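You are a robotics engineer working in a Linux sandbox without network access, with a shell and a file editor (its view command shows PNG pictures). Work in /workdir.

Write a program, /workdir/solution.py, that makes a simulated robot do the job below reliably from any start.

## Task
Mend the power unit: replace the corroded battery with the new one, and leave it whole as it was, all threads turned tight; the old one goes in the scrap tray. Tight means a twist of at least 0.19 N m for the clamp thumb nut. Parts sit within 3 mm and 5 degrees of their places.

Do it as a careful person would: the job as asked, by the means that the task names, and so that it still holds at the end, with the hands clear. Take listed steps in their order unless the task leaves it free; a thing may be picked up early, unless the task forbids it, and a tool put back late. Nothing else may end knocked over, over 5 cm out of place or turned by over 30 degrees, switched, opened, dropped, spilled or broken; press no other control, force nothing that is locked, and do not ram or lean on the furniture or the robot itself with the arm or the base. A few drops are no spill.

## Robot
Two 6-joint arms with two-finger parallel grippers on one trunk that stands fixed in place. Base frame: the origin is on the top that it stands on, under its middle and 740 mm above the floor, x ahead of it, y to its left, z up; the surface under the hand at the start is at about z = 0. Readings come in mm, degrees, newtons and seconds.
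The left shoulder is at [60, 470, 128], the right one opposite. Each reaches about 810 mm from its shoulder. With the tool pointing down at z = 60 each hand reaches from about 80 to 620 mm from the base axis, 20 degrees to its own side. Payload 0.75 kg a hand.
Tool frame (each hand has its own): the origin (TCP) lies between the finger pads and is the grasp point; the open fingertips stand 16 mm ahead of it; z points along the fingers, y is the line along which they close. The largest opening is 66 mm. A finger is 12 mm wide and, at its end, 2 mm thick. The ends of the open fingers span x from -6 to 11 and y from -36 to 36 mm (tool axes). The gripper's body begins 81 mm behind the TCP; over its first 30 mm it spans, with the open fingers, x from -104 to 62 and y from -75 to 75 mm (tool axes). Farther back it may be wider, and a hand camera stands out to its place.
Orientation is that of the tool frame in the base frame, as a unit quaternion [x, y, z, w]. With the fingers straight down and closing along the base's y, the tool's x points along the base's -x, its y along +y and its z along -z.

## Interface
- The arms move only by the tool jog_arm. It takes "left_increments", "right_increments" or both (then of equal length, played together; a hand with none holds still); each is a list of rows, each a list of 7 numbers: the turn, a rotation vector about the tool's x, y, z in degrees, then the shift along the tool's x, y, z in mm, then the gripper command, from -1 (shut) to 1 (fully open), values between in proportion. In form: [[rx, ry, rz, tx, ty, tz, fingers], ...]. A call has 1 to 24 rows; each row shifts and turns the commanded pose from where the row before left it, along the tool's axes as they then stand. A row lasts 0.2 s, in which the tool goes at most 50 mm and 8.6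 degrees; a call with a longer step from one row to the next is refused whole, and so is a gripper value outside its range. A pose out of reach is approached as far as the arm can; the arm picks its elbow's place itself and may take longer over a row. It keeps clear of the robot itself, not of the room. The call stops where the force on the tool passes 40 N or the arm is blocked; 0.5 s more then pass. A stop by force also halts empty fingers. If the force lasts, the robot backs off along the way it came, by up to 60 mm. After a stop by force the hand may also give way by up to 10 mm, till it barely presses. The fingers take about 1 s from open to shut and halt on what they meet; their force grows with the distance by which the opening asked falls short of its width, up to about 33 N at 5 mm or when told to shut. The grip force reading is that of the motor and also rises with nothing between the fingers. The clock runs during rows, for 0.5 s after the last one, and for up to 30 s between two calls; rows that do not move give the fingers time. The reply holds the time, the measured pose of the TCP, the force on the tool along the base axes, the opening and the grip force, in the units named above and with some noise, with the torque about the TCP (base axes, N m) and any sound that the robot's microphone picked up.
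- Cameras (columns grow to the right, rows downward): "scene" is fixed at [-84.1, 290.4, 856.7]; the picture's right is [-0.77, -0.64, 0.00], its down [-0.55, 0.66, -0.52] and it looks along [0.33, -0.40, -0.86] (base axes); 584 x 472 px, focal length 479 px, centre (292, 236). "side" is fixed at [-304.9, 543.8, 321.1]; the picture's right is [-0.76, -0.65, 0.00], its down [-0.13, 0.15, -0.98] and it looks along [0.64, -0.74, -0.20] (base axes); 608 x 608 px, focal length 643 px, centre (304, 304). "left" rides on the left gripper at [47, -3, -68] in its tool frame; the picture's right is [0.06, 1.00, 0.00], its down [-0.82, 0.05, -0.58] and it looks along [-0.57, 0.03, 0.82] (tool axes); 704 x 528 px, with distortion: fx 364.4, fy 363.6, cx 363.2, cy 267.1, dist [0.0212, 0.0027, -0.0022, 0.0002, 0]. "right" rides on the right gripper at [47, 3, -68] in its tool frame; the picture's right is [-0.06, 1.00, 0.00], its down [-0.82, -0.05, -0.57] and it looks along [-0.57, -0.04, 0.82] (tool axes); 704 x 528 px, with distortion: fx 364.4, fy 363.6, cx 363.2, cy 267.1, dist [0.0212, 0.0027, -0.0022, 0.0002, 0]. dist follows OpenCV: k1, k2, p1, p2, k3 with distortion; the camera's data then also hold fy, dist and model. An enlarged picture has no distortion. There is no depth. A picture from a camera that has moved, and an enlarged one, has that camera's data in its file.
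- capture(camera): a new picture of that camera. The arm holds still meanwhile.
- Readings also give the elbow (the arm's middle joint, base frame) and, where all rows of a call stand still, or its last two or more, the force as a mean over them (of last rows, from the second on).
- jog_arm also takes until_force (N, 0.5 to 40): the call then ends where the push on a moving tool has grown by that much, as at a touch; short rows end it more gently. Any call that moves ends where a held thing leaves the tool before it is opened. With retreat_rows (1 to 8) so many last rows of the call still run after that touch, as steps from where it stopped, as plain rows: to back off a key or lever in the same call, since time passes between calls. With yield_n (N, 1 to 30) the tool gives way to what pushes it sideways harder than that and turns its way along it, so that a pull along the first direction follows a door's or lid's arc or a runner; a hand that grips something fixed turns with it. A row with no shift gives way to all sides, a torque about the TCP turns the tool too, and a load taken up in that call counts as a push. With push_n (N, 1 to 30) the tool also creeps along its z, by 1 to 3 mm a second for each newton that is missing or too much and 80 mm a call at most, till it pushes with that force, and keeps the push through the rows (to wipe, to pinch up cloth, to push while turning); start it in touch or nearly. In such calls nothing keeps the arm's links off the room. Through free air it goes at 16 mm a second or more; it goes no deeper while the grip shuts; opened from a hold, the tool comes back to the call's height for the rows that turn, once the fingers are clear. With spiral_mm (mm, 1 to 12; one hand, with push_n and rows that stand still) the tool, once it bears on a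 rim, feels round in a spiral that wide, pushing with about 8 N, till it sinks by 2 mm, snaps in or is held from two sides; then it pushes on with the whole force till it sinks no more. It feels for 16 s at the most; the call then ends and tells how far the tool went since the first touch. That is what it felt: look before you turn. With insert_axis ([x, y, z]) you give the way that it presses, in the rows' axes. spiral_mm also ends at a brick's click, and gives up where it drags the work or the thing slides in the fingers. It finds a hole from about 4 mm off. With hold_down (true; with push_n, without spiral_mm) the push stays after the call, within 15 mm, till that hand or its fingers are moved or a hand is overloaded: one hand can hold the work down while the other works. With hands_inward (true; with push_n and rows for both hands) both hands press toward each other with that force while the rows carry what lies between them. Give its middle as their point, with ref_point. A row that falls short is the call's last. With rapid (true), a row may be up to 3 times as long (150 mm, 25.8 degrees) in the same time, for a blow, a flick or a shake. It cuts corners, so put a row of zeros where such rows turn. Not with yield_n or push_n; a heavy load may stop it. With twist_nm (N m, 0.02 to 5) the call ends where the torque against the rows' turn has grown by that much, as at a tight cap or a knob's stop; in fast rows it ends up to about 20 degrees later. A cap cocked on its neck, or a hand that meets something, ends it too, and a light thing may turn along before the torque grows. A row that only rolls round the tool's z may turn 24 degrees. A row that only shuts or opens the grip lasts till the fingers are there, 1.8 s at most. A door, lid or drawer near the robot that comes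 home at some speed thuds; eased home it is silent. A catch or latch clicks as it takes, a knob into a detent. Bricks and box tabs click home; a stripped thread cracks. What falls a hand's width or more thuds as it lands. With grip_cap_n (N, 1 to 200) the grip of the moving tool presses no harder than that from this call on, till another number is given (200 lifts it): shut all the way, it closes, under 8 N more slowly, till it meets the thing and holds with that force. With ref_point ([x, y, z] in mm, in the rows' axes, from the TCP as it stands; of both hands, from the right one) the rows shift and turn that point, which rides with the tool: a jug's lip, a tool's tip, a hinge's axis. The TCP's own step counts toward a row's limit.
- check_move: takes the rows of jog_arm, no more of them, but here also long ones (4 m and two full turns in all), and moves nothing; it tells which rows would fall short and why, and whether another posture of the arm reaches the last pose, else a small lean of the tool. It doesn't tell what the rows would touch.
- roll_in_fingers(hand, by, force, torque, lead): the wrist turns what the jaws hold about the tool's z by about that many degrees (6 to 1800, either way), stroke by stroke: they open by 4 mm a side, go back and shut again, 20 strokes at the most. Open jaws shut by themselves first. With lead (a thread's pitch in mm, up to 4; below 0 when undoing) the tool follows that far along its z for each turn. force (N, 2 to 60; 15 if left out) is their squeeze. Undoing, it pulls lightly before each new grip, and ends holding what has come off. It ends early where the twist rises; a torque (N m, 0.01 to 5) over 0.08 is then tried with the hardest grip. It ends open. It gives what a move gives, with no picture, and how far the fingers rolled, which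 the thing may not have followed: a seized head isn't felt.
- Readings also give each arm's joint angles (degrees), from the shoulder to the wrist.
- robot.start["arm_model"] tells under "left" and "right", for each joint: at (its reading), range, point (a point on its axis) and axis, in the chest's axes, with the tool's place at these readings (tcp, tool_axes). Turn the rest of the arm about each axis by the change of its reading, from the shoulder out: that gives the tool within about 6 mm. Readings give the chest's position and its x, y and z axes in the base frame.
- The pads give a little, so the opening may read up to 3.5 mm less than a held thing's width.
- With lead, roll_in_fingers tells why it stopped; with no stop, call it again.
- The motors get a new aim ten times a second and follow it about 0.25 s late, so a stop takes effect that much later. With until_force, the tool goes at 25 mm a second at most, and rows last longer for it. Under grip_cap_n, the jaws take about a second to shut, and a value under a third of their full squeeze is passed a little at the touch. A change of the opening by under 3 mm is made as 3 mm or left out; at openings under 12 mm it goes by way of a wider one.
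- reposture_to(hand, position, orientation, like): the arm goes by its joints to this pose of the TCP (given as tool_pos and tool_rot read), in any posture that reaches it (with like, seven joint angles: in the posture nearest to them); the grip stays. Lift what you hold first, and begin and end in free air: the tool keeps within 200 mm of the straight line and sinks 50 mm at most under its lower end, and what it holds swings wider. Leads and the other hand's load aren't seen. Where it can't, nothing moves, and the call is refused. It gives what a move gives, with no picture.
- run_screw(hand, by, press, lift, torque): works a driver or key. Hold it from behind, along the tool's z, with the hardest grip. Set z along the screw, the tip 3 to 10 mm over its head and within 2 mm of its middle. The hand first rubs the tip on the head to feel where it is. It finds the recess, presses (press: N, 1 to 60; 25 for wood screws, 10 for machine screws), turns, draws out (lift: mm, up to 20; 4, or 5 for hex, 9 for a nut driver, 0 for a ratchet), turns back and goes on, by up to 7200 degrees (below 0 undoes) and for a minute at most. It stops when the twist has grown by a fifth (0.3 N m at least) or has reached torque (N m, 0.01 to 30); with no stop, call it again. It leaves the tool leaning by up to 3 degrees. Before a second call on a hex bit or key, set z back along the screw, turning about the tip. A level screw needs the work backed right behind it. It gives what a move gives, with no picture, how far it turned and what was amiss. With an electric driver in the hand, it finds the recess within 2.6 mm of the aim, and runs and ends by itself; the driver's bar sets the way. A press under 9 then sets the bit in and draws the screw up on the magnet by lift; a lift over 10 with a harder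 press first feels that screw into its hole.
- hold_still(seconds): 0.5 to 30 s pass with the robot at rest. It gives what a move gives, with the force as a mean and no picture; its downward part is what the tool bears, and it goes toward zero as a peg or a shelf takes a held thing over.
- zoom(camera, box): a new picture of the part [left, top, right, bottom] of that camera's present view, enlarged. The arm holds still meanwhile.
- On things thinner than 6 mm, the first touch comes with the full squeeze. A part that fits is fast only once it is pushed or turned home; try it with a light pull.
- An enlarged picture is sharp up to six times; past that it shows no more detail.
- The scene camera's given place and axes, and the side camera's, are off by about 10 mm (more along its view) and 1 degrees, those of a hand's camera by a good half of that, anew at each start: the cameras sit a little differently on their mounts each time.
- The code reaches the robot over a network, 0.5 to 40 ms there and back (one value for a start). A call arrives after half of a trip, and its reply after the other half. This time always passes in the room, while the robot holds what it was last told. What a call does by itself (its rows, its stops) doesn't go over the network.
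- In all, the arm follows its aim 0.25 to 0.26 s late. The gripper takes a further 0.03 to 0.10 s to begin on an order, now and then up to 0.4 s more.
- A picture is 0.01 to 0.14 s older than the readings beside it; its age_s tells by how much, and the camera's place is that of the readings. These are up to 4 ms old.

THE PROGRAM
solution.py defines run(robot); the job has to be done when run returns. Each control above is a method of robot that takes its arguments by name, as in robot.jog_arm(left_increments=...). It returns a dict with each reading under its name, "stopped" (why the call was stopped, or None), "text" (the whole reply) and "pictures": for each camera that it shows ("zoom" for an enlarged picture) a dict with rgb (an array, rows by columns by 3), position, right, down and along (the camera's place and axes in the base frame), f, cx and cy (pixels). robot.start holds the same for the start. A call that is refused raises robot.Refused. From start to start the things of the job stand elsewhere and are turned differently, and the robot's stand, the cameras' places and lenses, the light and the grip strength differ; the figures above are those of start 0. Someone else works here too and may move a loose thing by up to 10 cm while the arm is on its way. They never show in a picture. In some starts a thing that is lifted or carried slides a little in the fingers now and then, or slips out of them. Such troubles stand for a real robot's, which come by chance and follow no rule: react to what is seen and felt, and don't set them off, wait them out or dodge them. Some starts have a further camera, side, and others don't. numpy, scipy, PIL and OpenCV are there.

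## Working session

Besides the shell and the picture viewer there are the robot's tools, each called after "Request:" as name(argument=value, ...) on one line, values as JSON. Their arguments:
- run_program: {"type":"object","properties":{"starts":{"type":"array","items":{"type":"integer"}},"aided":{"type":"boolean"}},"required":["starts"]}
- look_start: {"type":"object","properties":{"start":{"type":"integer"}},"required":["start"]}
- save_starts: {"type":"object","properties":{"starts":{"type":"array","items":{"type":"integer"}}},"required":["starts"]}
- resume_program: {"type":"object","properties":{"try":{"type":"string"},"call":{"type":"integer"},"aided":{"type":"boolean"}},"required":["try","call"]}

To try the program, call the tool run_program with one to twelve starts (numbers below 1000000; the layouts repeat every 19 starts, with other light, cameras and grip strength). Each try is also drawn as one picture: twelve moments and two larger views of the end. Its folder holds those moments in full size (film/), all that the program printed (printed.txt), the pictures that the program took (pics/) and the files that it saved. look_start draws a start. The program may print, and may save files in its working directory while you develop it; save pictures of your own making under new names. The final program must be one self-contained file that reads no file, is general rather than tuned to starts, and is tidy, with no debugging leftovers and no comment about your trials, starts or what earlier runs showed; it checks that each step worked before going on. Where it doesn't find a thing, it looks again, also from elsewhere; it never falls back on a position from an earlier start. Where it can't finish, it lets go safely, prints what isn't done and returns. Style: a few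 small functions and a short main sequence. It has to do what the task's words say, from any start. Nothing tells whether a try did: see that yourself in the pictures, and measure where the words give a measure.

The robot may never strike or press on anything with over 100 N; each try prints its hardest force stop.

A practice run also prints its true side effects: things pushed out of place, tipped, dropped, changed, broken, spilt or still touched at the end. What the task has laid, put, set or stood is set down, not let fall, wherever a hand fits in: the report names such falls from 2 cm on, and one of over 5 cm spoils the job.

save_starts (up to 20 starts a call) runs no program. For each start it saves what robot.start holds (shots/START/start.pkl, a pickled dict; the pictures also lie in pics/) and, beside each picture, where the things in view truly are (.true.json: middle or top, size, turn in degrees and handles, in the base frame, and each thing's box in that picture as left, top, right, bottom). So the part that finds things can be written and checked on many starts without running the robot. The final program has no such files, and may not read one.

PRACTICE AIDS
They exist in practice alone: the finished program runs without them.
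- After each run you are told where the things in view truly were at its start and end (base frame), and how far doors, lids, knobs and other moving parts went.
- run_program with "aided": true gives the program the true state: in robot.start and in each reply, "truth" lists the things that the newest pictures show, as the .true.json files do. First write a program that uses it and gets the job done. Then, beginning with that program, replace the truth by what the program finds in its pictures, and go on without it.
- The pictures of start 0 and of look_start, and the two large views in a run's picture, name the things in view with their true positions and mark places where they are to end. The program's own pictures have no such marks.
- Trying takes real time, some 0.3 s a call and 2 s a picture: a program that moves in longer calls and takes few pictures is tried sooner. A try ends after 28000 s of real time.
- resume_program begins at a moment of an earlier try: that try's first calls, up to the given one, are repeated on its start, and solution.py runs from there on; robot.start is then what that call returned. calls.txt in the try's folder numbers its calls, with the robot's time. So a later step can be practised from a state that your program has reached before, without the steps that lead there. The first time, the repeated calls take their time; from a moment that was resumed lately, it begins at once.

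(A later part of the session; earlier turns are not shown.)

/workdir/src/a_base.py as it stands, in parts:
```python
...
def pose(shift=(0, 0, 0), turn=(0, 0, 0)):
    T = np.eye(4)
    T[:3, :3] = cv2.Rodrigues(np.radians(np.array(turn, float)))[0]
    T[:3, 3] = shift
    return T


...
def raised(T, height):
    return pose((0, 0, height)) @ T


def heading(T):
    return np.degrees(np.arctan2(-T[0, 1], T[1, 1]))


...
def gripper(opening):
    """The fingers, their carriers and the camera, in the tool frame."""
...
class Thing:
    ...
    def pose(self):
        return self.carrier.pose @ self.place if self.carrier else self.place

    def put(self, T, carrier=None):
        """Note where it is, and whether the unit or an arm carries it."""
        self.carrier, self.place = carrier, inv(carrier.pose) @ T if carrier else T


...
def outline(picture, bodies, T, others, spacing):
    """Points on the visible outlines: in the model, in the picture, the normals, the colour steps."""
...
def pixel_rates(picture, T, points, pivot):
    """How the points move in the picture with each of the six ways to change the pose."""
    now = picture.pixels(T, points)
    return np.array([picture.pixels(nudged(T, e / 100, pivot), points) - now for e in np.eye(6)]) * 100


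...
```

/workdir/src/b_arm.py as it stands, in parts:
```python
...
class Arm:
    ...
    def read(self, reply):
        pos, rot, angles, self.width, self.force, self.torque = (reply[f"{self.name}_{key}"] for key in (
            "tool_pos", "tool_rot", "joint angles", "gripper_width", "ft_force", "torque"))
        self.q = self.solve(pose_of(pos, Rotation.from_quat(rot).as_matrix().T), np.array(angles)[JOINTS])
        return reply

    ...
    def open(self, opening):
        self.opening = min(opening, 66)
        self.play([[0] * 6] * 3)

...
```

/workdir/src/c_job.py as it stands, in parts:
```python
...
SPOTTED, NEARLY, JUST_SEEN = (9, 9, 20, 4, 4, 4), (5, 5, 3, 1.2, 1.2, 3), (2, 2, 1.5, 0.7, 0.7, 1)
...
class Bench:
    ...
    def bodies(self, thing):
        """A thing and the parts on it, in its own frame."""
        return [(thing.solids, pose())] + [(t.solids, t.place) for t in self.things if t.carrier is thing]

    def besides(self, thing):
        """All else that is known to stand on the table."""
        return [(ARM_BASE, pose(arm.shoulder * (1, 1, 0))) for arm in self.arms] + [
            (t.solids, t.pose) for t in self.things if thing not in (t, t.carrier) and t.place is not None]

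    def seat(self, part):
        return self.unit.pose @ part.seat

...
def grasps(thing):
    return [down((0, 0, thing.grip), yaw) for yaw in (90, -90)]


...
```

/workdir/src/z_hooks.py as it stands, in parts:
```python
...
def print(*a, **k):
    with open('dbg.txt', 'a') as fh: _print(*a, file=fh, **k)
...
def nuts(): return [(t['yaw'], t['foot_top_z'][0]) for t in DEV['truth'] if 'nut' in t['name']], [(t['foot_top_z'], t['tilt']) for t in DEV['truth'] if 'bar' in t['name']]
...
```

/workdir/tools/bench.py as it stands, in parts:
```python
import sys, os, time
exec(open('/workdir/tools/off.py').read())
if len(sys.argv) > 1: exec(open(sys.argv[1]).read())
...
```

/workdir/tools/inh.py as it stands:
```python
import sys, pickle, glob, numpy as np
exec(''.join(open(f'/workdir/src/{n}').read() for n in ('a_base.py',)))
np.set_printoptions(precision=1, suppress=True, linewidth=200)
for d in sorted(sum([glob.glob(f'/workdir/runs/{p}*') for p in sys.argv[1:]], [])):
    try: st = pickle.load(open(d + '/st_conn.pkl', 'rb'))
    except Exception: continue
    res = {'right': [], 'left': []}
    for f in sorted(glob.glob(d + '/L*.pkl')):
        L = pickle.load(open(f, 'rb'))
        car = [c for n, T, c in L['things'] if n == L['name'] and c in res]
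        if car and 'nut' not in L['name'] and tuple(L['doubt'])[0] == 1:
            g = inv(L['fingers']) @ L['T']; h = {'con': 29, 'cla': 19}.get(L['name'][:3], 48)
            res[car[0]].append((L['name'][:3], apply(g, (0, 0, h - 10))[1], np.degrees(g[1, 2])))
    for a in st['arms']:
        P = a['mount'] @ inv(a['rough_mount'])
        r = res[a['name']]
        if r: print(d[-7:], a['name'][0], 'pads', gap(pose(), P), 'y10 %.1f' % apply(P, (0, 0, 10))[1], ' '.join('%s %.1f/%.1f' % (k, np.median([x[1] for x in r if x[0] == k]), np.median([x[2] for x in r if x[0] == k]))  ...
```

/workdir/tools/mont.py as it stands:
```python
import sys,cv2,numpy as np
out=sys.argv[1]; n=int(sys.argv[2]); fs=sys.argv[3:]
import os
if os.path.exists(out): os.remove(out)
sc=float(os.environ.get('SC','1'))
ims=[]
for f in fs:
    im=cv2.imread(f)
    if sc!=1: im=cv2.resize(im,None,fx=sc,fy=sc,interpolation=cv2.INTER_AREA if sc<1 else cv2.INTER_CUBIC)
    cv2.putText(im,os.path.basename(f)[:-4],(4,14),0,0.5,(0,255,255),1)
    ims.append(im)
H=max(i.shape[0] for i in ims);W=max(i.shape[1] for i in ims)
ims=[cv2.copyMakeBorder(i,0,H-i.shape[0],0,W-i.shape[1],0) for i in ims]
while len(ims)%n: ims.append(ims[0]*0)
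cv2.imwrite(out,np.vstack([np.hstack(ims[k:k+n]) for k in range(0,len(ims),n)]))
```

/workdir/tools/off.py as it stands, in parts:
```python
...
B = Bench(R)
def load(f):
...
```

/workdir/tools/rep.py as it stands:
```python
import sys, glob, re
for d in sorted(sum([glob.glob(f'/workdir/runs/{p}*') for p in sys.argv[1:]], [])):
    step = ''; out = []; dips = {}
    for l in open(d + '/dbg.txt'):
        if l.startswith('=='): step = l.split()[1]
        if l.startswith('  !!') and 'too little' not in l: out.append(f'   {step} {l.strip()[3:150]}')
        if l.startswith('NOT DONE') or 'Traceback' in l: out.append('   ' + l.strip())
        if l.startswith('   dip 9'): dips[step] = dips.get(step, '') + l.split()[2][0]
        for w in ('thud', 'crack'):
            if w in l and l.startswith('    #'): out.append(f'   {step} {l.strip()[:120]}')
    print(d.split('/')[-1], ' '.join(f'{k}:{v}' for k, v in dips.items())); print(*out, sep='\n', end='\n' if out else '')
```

```bash
cd /workdir; sed -i "s/if l.startswith('  !!') and 'too little' not in l:/if l.startswith('  !!') and 'feel_ar' not in l and 'as much as was asked' not in l and 'held from two' not in l:/" tools/rep.py; python3 tools/rep.py 062; python3 tools/inh.py 062 | cut -c1-110
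```

```text
062_start21 NEW:F BAR:F NUT1:TT NUT0:T CONN:TT
   NEW #336 the new battery is not where it was thought to be < look look reach_for pick_up put_in persist go
062_start23 NEW:F BAR:T NUT1:F NUT0:F CONN:T
062_start26 NEW:F BAR:F NUT1:F NUT0:F CONN:F
062_start27 NEW:F BAR:T NUT1:T NUT0:F CONN:T
   CONN #741 the connector is not where it was thought to be < look look reach_for pick_up put_in persist go
062_start30 NEW:F BAR:F NUT1:T NUT0:F CONN:TF
   survey #55 the new battery is not where it was thought to be < look look find survey persist go run
   survey #61 the new battery is not where it was thought to be < look look find survey persist go run
   BAR #408 the part has slipped out of the fingers < play jog move rise pick_up put_in persist
062_start31 NEW:T BAR:F NUT1:TF NUT0:TF CONN:T
   NEW #312 the new battery is not where it was thought to be < look look reach_for pick_up put_in persist go
062_start35 NEW:T BAR:TT NUT1:T NUT0:F
   BAR #356 the clamp bar is not where it was thought to be < look look reach_for pick_up put_in persist go
   CONN #742 too little of the thing is in view < outline search_edges fit_edges g look look line_up
   CONN #787 too little of the thing is in view < outline search_edges fit_edges g look look line_up
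   CONN #832 too little of the thing is in view < outline search_edges fit_edges g look look line_up
   CONN #880 too little of the thing is in view < outline search_edges fit_edges g look look line_up
   CONN #921 too little of the thing is in view < outline search_edges fit_edges g look look line_up
   CONN #962 too little of the thing is in view < outline search_edges fit_edges g look look line_up
   NOT DONE CONN
062_start36 NEW:F BAR:T NUT1:F NUT0:T CONN:F
   fetch #55 the new battery is not where it was thought to be < look look reach_for pick_up carry fetch persist
start21 r pads [ 0.2  0.1  0.   0.1  0.1 -0. ] y10 0.1 con -0.1/0.2 cla 0.0/-0.0 old 0.1/-0.1 new -0.3/0.8
start21 l pads [ 0.4 -0.3  0.  -0.1 -0.2 -0. ] y10 -0.3 new -0.0/-0.5
start23 r pads [ 0.3  0.  -0.   0.2 -0.1 -0. ] y10 -0.0 con -0.2/0.1 cla -0.1/-0.0 old 0.0/0.3 new -0.5/0.3
start23 l pads [ 0.8 -0.2 -0.  -0.   0.  -0. ] y10 -0.2 new 0.1/-0.7
start26 r pads [ 0.2  0.3 -0.   0.1 -0.   0. ] y10 0.3 con -0.1/0.1 cla 0.1/-0.1 old 0.0/0.5 new -0.2/0.3
start26 l pads [ 1.9  1.2  0.   0.8 -0.9  0. ] y10 1.1 new 1.6/-1.2
start27 r pads [ 0.3  0.1  0.   0.1  1.1 -0. ] y10 0.1 con -0.1/0.1 cla 0.1/-0.0 old 0.0/0.9 new -0.0/-0.6
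start27 l pads [ 0.5 -0.1 -0.  -0.2 -0.3 -0. ] y10 -0.1 new 0.3/-0.6
start30 r pads [ 0.5  0.1 -0.2 -0.1  0.3  0. ] y10 0.1 con -0.0/0.1 cla 0.0/0.0 old 0.0/0.4 new -0.1/-0.0
start30 l pads [ 1.3  0.5 -0.1  0.4 -0.3  0. ] y10 0.4 new 0.6/-0.5
start31 r pads [ 0.2  0.1 -0.1  0.1 -0.3  0. ] y10 0.1 con -0.1/0.1 cla 0.1/0.0 old -0.0/0.7
start31 l pads [ 0.4  0.4 -0.1  0.2 -0.2 -0. ] y10 0.4 new 0.8/-0.9
start35 r pads [ 0.6 -0.  -0.   0.   0.  -0. ] y10 -0.1 old -0.2/0.4
start35 l pads [-0.2 -0.4  0.1 -0.1 -0.2 -0. ] y10 -0.4 con -0.1/-0.1 cla -0.4/0.1 new -0.1/0.0
start36 r pads [0.4 0.3 0.1 0.2 0.  0. ] y10 0.2 con 0.1/0.0 cla 0.1/0.1 old 0.6/-0.5 new -0.1/0.6
start36 l pads [ 0.2 -0.1 -0.   0.  -0.1 -0. ] y10 -0.1 new 0.1/1.3
```

```bash
cd /workdir; sed -n '/== CONN/,$p' runs/062_start35/dbg.txt | sed 's/  */ /g' | cut -c1-150 | head -9; t=$(sed -n '/== CONN/,$p' runs/062_start35/dbg.txt | grep -o ' L[0-9]* ' | sed -n '4,6p'); SC=0.8 python3 tools/mont.py /tmp/a.png 3 $(for k in $t; do echo runs/062_start35/$k.jpg; done); sed -n '/== survey/,/== fetch/p' runs/062_start30/dbg.txt | sed 's/  */ /g' | cut -c1-150 | tail -22
```

```text
== CONN call 720 t 1126.0 cpu 39
 L080 #725 connector q1.00 d [ 1.2 0.9 0.2 0.2 -0.1 -0.1] at [123.1 89.2 0.2 0.2 -0.1 0.6] [127 91 13]y-90t0
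 L081 #729 connector q0.93 d [-0.6 0.4 0.2 0. 0. -0. ] at [122.5 89.7 0.4 0.2 -0.1 0.6] [127 91 13]y-90t0
 hold left 12.7 [ 0. 0.5 29. ]
 L082 #735 connector q0.70 d [-0. -0.3 -0.3 0.1 -0.1 0.2] at [122.4 89. 14.2 0.6 -0.2 0.9] [127 90 27]y-90t0
 L083 #739 connector q0.70 d [ 0.1 -0.1 0. 0.2 -0.1 -0. ] at [236.1 19.1 90.2 0. -0.3 -0.2] [241 20 103]y-91t1
 L084 #739 power uni q1.00 d [-0.3 -0.1 -0.7 -0.1 0. 0.1] at [207.3 18.7 -0.3 -0.2 -0.2 -0.1] [239 50 39]y-91t0
 !! #742 too little of the thing is in view < outline search_edges fit_edges g look look line_up
 L085 #742 power uni q-1.00 d [ 0. 0. -0. 0. -0. -0.] at [207.3 18.7 -0.3 -0.2 -0.2 -0.1] [239 50 39]y-91t0
 L012 #33 power uni q0.72 d [ 0.2 1. -2.4 -0.1 0.7 0.3] at [ 215.6 -178.1 -2.4 -0.1 0.7 0.8] [ 241 -150 39]y-90t0
 cal right [ 2.2 1. -0.7 -4.7 -1.5 3.8] [ 0.1 0. -0.4 -0.1 0.3 0. ] res [0.9 0.3 0.4 0.2 0.5 0.2]
 cal left [-0.8 0.1 -0.4 1.6 0.6 -2.3] [ 1.7 1. 0.2 0.4 -0.3 0. ] res [0.3 2.3 1.6 0.7 1.1]
 spot [280 0] [ 246. -420. 0.] 0.91
 spot [ 246. -420.] [ 257. -441. 180.] 0.96
 L013 #38 scrap tra q0.76 d [ 0.4 0.3 -1.4 0. -0.4 0.2] at [ 256.6 -441.3 -1.4 -0.6 -0. -179.8] [ 251 -440 15]y-90t0
 spot [280 0] [ 544. 455. -108.] 0.35
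 spot [544. 455.] [597. 570. 93.] 0.43
 spot [280 0] [ 289. -189. -177.] 0.55
 spot [ 289. -189.] [ 303. -207. 0.] 0.53
 spot [ 250. -100.] [ 299. -149. 18.] 0.42
 spot [250. 150.] [190. 119. -24.] 0.36
 spot [ 250. -350.] [ 306. -214. -18.] 0.56
 !! #55 the new battery is not where it was thought to be < look look find survey persist go run
 L014 #55 new batte q0.28 d [-0.9 -2.3 -1. 0. -0. -2.8] at [ 304.5 -215.9 -1. 0. -0. -20.8] [166 110 28]y-77t0
 spot [250. 350.] [203. 159. 6.] 0.14
 spot [ 120. -100.] [165. 91. -12.] 0.68
 !! #61 the new battery is not where it was thought to be < look look find survey persist go run
 L015 #61 new batte q0.05 d [14.3 2.2 1.6 0.1 -0.6 -1.4] at [179.5 90.2 1.6 0. -0.6 -13.4] [166 110 28]y-77t0
 spot [120. 150.] [169. 111. 9.] 0.75
 L016 #65 new batte q0.91 d [-1.4 -0.6 0.2 -0.1 0.3 4. ] at [167.7 110.2 0.2 -0.1 0.3 13. ] [166 110 28]y-77t0
== fetch call 65 t 144.7 cpu 21
```

View /tmp/a.png

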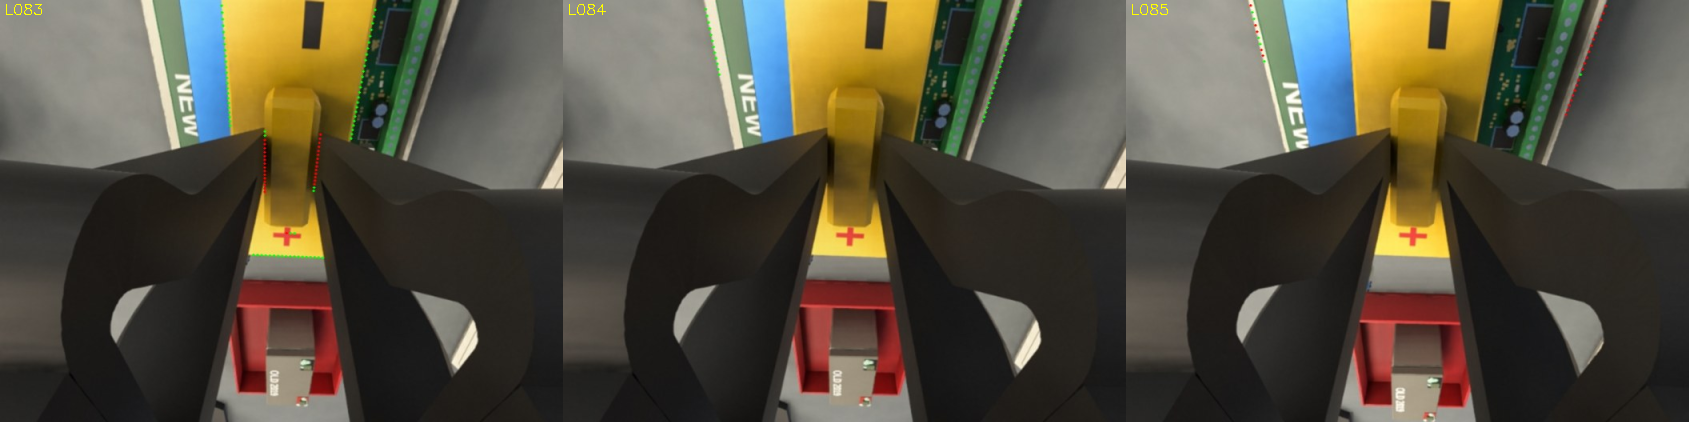

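```bash
cd /workdir; python3 - <<'E'
import glob,os
fs=sorted([f for f in glob.glob('/workdir/runs/062_start30/pics/*.png') if '/000_' not in f],key=lambda f:int(os.path.basename(f).split('_')[0]))
print(' '.join(os.path.basename(f) for f in fs[14:28]))
os.system('SC=0.6 python3 tools/mont.py /tmp/a.png 4 '+' '.join(fs[i] for i in (17,19,20,22,25,26)))
E
```

```text
046_scene.png 048_right.png 051_scene.png 053_left.png 054_side.png 058_right.png 061_right.png 066_left.png 070_right.png 074_left.png 078_right.png 083_left.png 086_left.png 094_left.png
```

View /tmp/a.png

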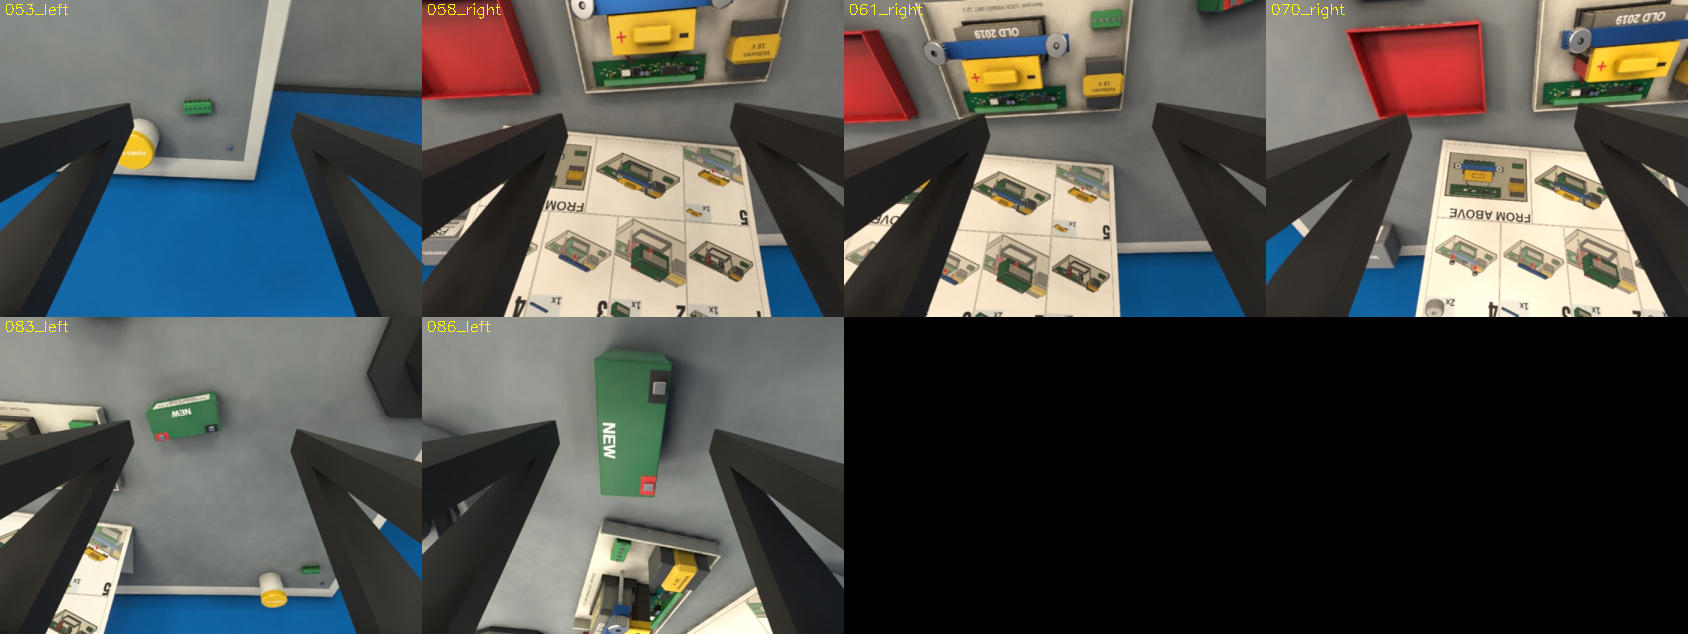

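```bash
cd /workdir; SC=1 python3 tools/mont.py /tmp/a.png 2 runs/062_start30/pics/051_scene.png runs/062_start30/pics/054_side.png; cat src/t_spot.py
```

```text
from a_base import *
import pickle,json,glob,time,sys
np.set_printoptions(precision=1,suppress=True,linewidth=200)
things={'lock power unit':Thing('u',UNIT+[box((-9,9),(-82,82),(59,69),BLUE),box((10,47),(-46,46),(59,69),YELLOW),box((-21,21),(-48,48),(7,59),GREY)]),'scrap tray':Thing('t',TRAY),'new battery':Thing('b',battery(GREEN))}
def job(k):
    s=pickle.load(open(f'../shots/{k}/start.pkl','rb'));T={};out=''
    for f in glob.glob(f'../shots/{k}/pics/*.true.json'):
        d=json.load(open(f))
        for t in (d if isinstance(d,list) else d.get('things',d.get('truth'))):
            if 'centre' in t: T[t['name']]=t
    for cam in sys.argv[1:]:
      p=Picture(s['pictures'][cam]);out+=f'{k:2d} {cam} '
      for n,t in things.items():
        t0=time.time();X,sc=spot(p,t.solids,(280,0),(240,560))
        if n not in T: out+=f' {sc:.2f} ? {X[:2,3]}';continue
        c=np.array(T[n]['centre'][:2])-([28,30] if 'unit' in n else 0)
        out+=f' | {sc:.2f} {X[:2,3]-c} {(gap(pose(),X)[5]-T[n]["yaw"]-90+180)%360-180:.0f}'.ljust(30)
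    return out+f' {time.time()-t0:.1f}s'
from multiprocessing import Pool
cv2.setNumThreads(1)
for o in Pool(2).imap(job,range(19)): print(o)
```

View /tmp/a.png

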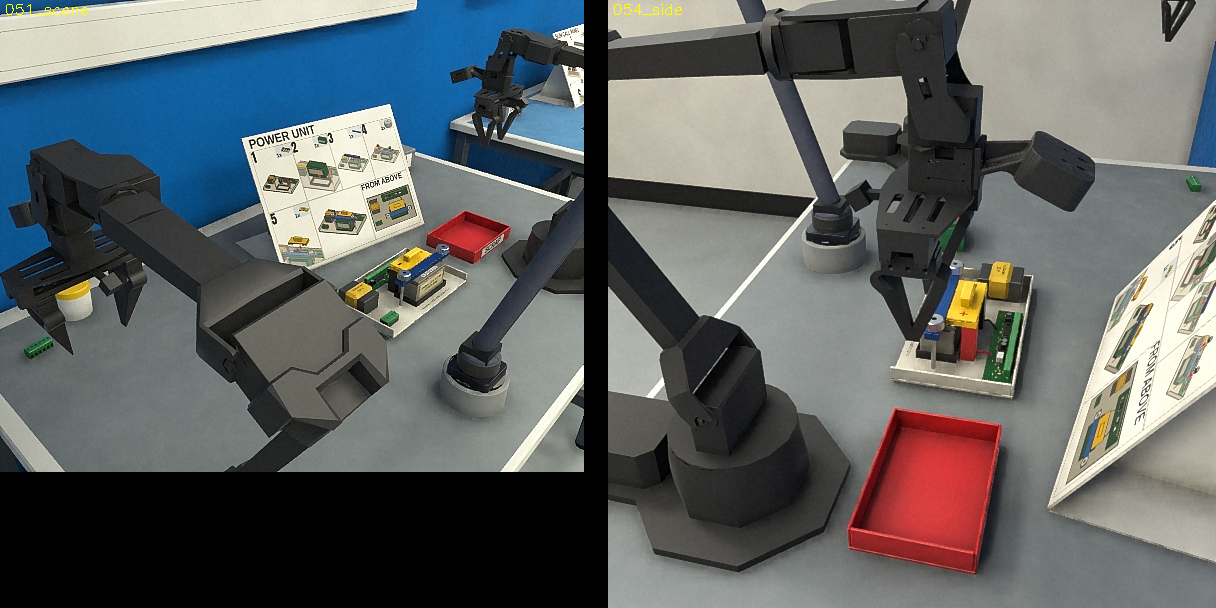

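```bash
cd /workdir; cat > /tmp/t.py <<'E'
exec(open('/workdir/tools/off.py').read())
L,p,t=load('/workdir/runs/062_start35/L084.pkl'); mount=inv(L['fingers'])@L['place']
U=pose((213,-80,0)); B.unit.put(U); B.tray.put(pose((250,-340,0))); B.old.put(pose((250,-340,4)))
order=[B.new,B.bar,B.nuts[1],B.nuts[0],B.connector]
for q in order: q.put(pose((0,600,0)))
offs=[(0,0,25),(-30,0,25),(-60,0,25),(30,0,25),(0,-40,25),(0,40,25),(-40,-40,25),(-40,40,25),(0,0,60),(-50,0,60)]
print(offs)
for part in order:
    for g in grasps(part):
        row=[]
        for o in offs:
            hand=B.seat(part)@raised(g,part.entry)@pose((o[0],o[1],-o[2])); part.put(hand@inv(g))
            p.place=hand@mount; p.fingers=[(gripper(part.width)[1:],hand)]
            try:
                P,px,N,st=outline(p,B.bodies(B.unit),U,B.besides(B.unit),5)
                r=(pixel_rates(p,U,P,60)*N).sum(-1); C=inv(.6*r@r.T+np.diag(np.array(NEARLY)**-2.))
                at=part.seat[:3,3]+(0,0,part.entry-60); J=np.c_[np.eye(3),np.radians(np.cross(np.eye(3),at).T)]
                row.append('%3d:%.1f/%.1f'%(len(P),*np.sqrt(np.diag(J@C@J.T))[:2]))
            except Trouble: row.append('     --    ')
        print(part.name[:5],'%3d'%heading(g),*row)
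    part.put(B.seat(part),B.unit)
E
python3 /tmp/t.py; python3 - <<'E'
import pickle
L=[]
with open('/workdir/runs/062_start35/log.pkl','rb') as f:
    for i in range(30): L.append(pickle.load(f))
print(L[-1][3]['truth'][:2])
E
```

```text
[(0, 0, 25), (-30, 0, 25), (-60, 0, 25), (30, 0, 25), (0, -40, 25), (0, 40, 25), (-40, -40, 25), (-40, 40, 25), (0, 0, 60), (-50, 0, 60)]
new b  90 108:0.2/0.1  79:0.3/0.2 106:0.2/0.1 168:0.2/0.1 244:0.1/0.3 134:0.2/0.1 164:0.1/0.2 121:0.2/0.2  65:0.3/0.2  72:0.3/0.3
new b -90  68:0.3/0.1  72:0.3/0.2  75:0.3/0.2 101:0.2/0.1  97:0.3/0.1 116:0.1/0.6 127:0.2/0.2 110:0.2/0.2  30:1.8/2.7  31:1.9/5.1
clamp  90 164:0.2/0.1 157:0.3/0.2 148:0.2/0.1 234:0.2/0.1  63:0.7/1.2  68:0.3/0.2  57:0.9/1.9  60:0.7/0.4 162:0.3/0.1 140:0.3/0.2
clamp -90 121:0.2/0.2 117:0.3/0.4 137:0.2/0.2 181:0.2/0.2  38:1.1/0.6  78:0.3/1.6  45:0.6/0.9  66:0.4/0.8 130:0.3/0.2 143:0.3/0.2
thumb  90 170:0.2/0.1 145:0.5/0.4 180:0.3/0.3 234:0.2/0.1 157:0.1/0.1 125:0.2/0.1 186:0.2/0.4  97:0.7/0.5 158:0.3/0.2 173:0.4/0.4
thumb -90 247:0.2/0.1 237:0.2/0.1 140:0.2/0.2 285:0.2/0.1 223:0.3/0.1 322:0.2/0.1 195:0.2/0.1 315:0.1/0.1 272:0.2/0.1 198:0.2/0.2
thumb  90 370:0.2/0.1 303:0.1/0.1 204:0.2/0.1 297:0.3/0.1 473:0.2/0.1 296:0.3/0.2 330:0.1/0.1 244:0.3/0.1 370:0.2/0.1 273:0.2/0.1
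thumb -90 118:0.2/0.1 130:0.9/0.6  82:1.6/0.7 139:0.2/0.3 112:0.2/0.1 144:0.1/0.2 101:0.9/0.8 119:1.0/0.6 155:0.2/0.2  92:1.4/0.6
conne  90  72:0.8/2.4  62:1.1/2.1  47:1.6/0.8  74:0.7/2.7 140:0.2/0.2  95:0.4/0.1  95:0.3/0.2  60:0.6/0.4  67:0.9/2.3  55:1.5/0.9
conne -90  36:1.7/5.0  36:1.7/5.0  52:1.6/1.2  62:0.7/2.2  68:0.3/0.1  48:0.7/0.3  84:0.3/0.3  59:0.7/0.5  43:1.6/5.0  54:1.5/1.1
[{'name': 'new battery', 'centre': [389.0, 221.0, 28.0], 'size': [97.0, 43.0, 55.0], 'yaw': -83.0, 'tilt': 0, 'foot_top_z': [0.0, 55.0]}, {'name': 'battery clamp bar', 'centre': [213.0, 20.0, 64.0], 'size': [164.0, 18.0, 10.0], 'yaw': -90.0, 'tilt': 0, 'foot_top_z': [59.0, 69.0]}]
```

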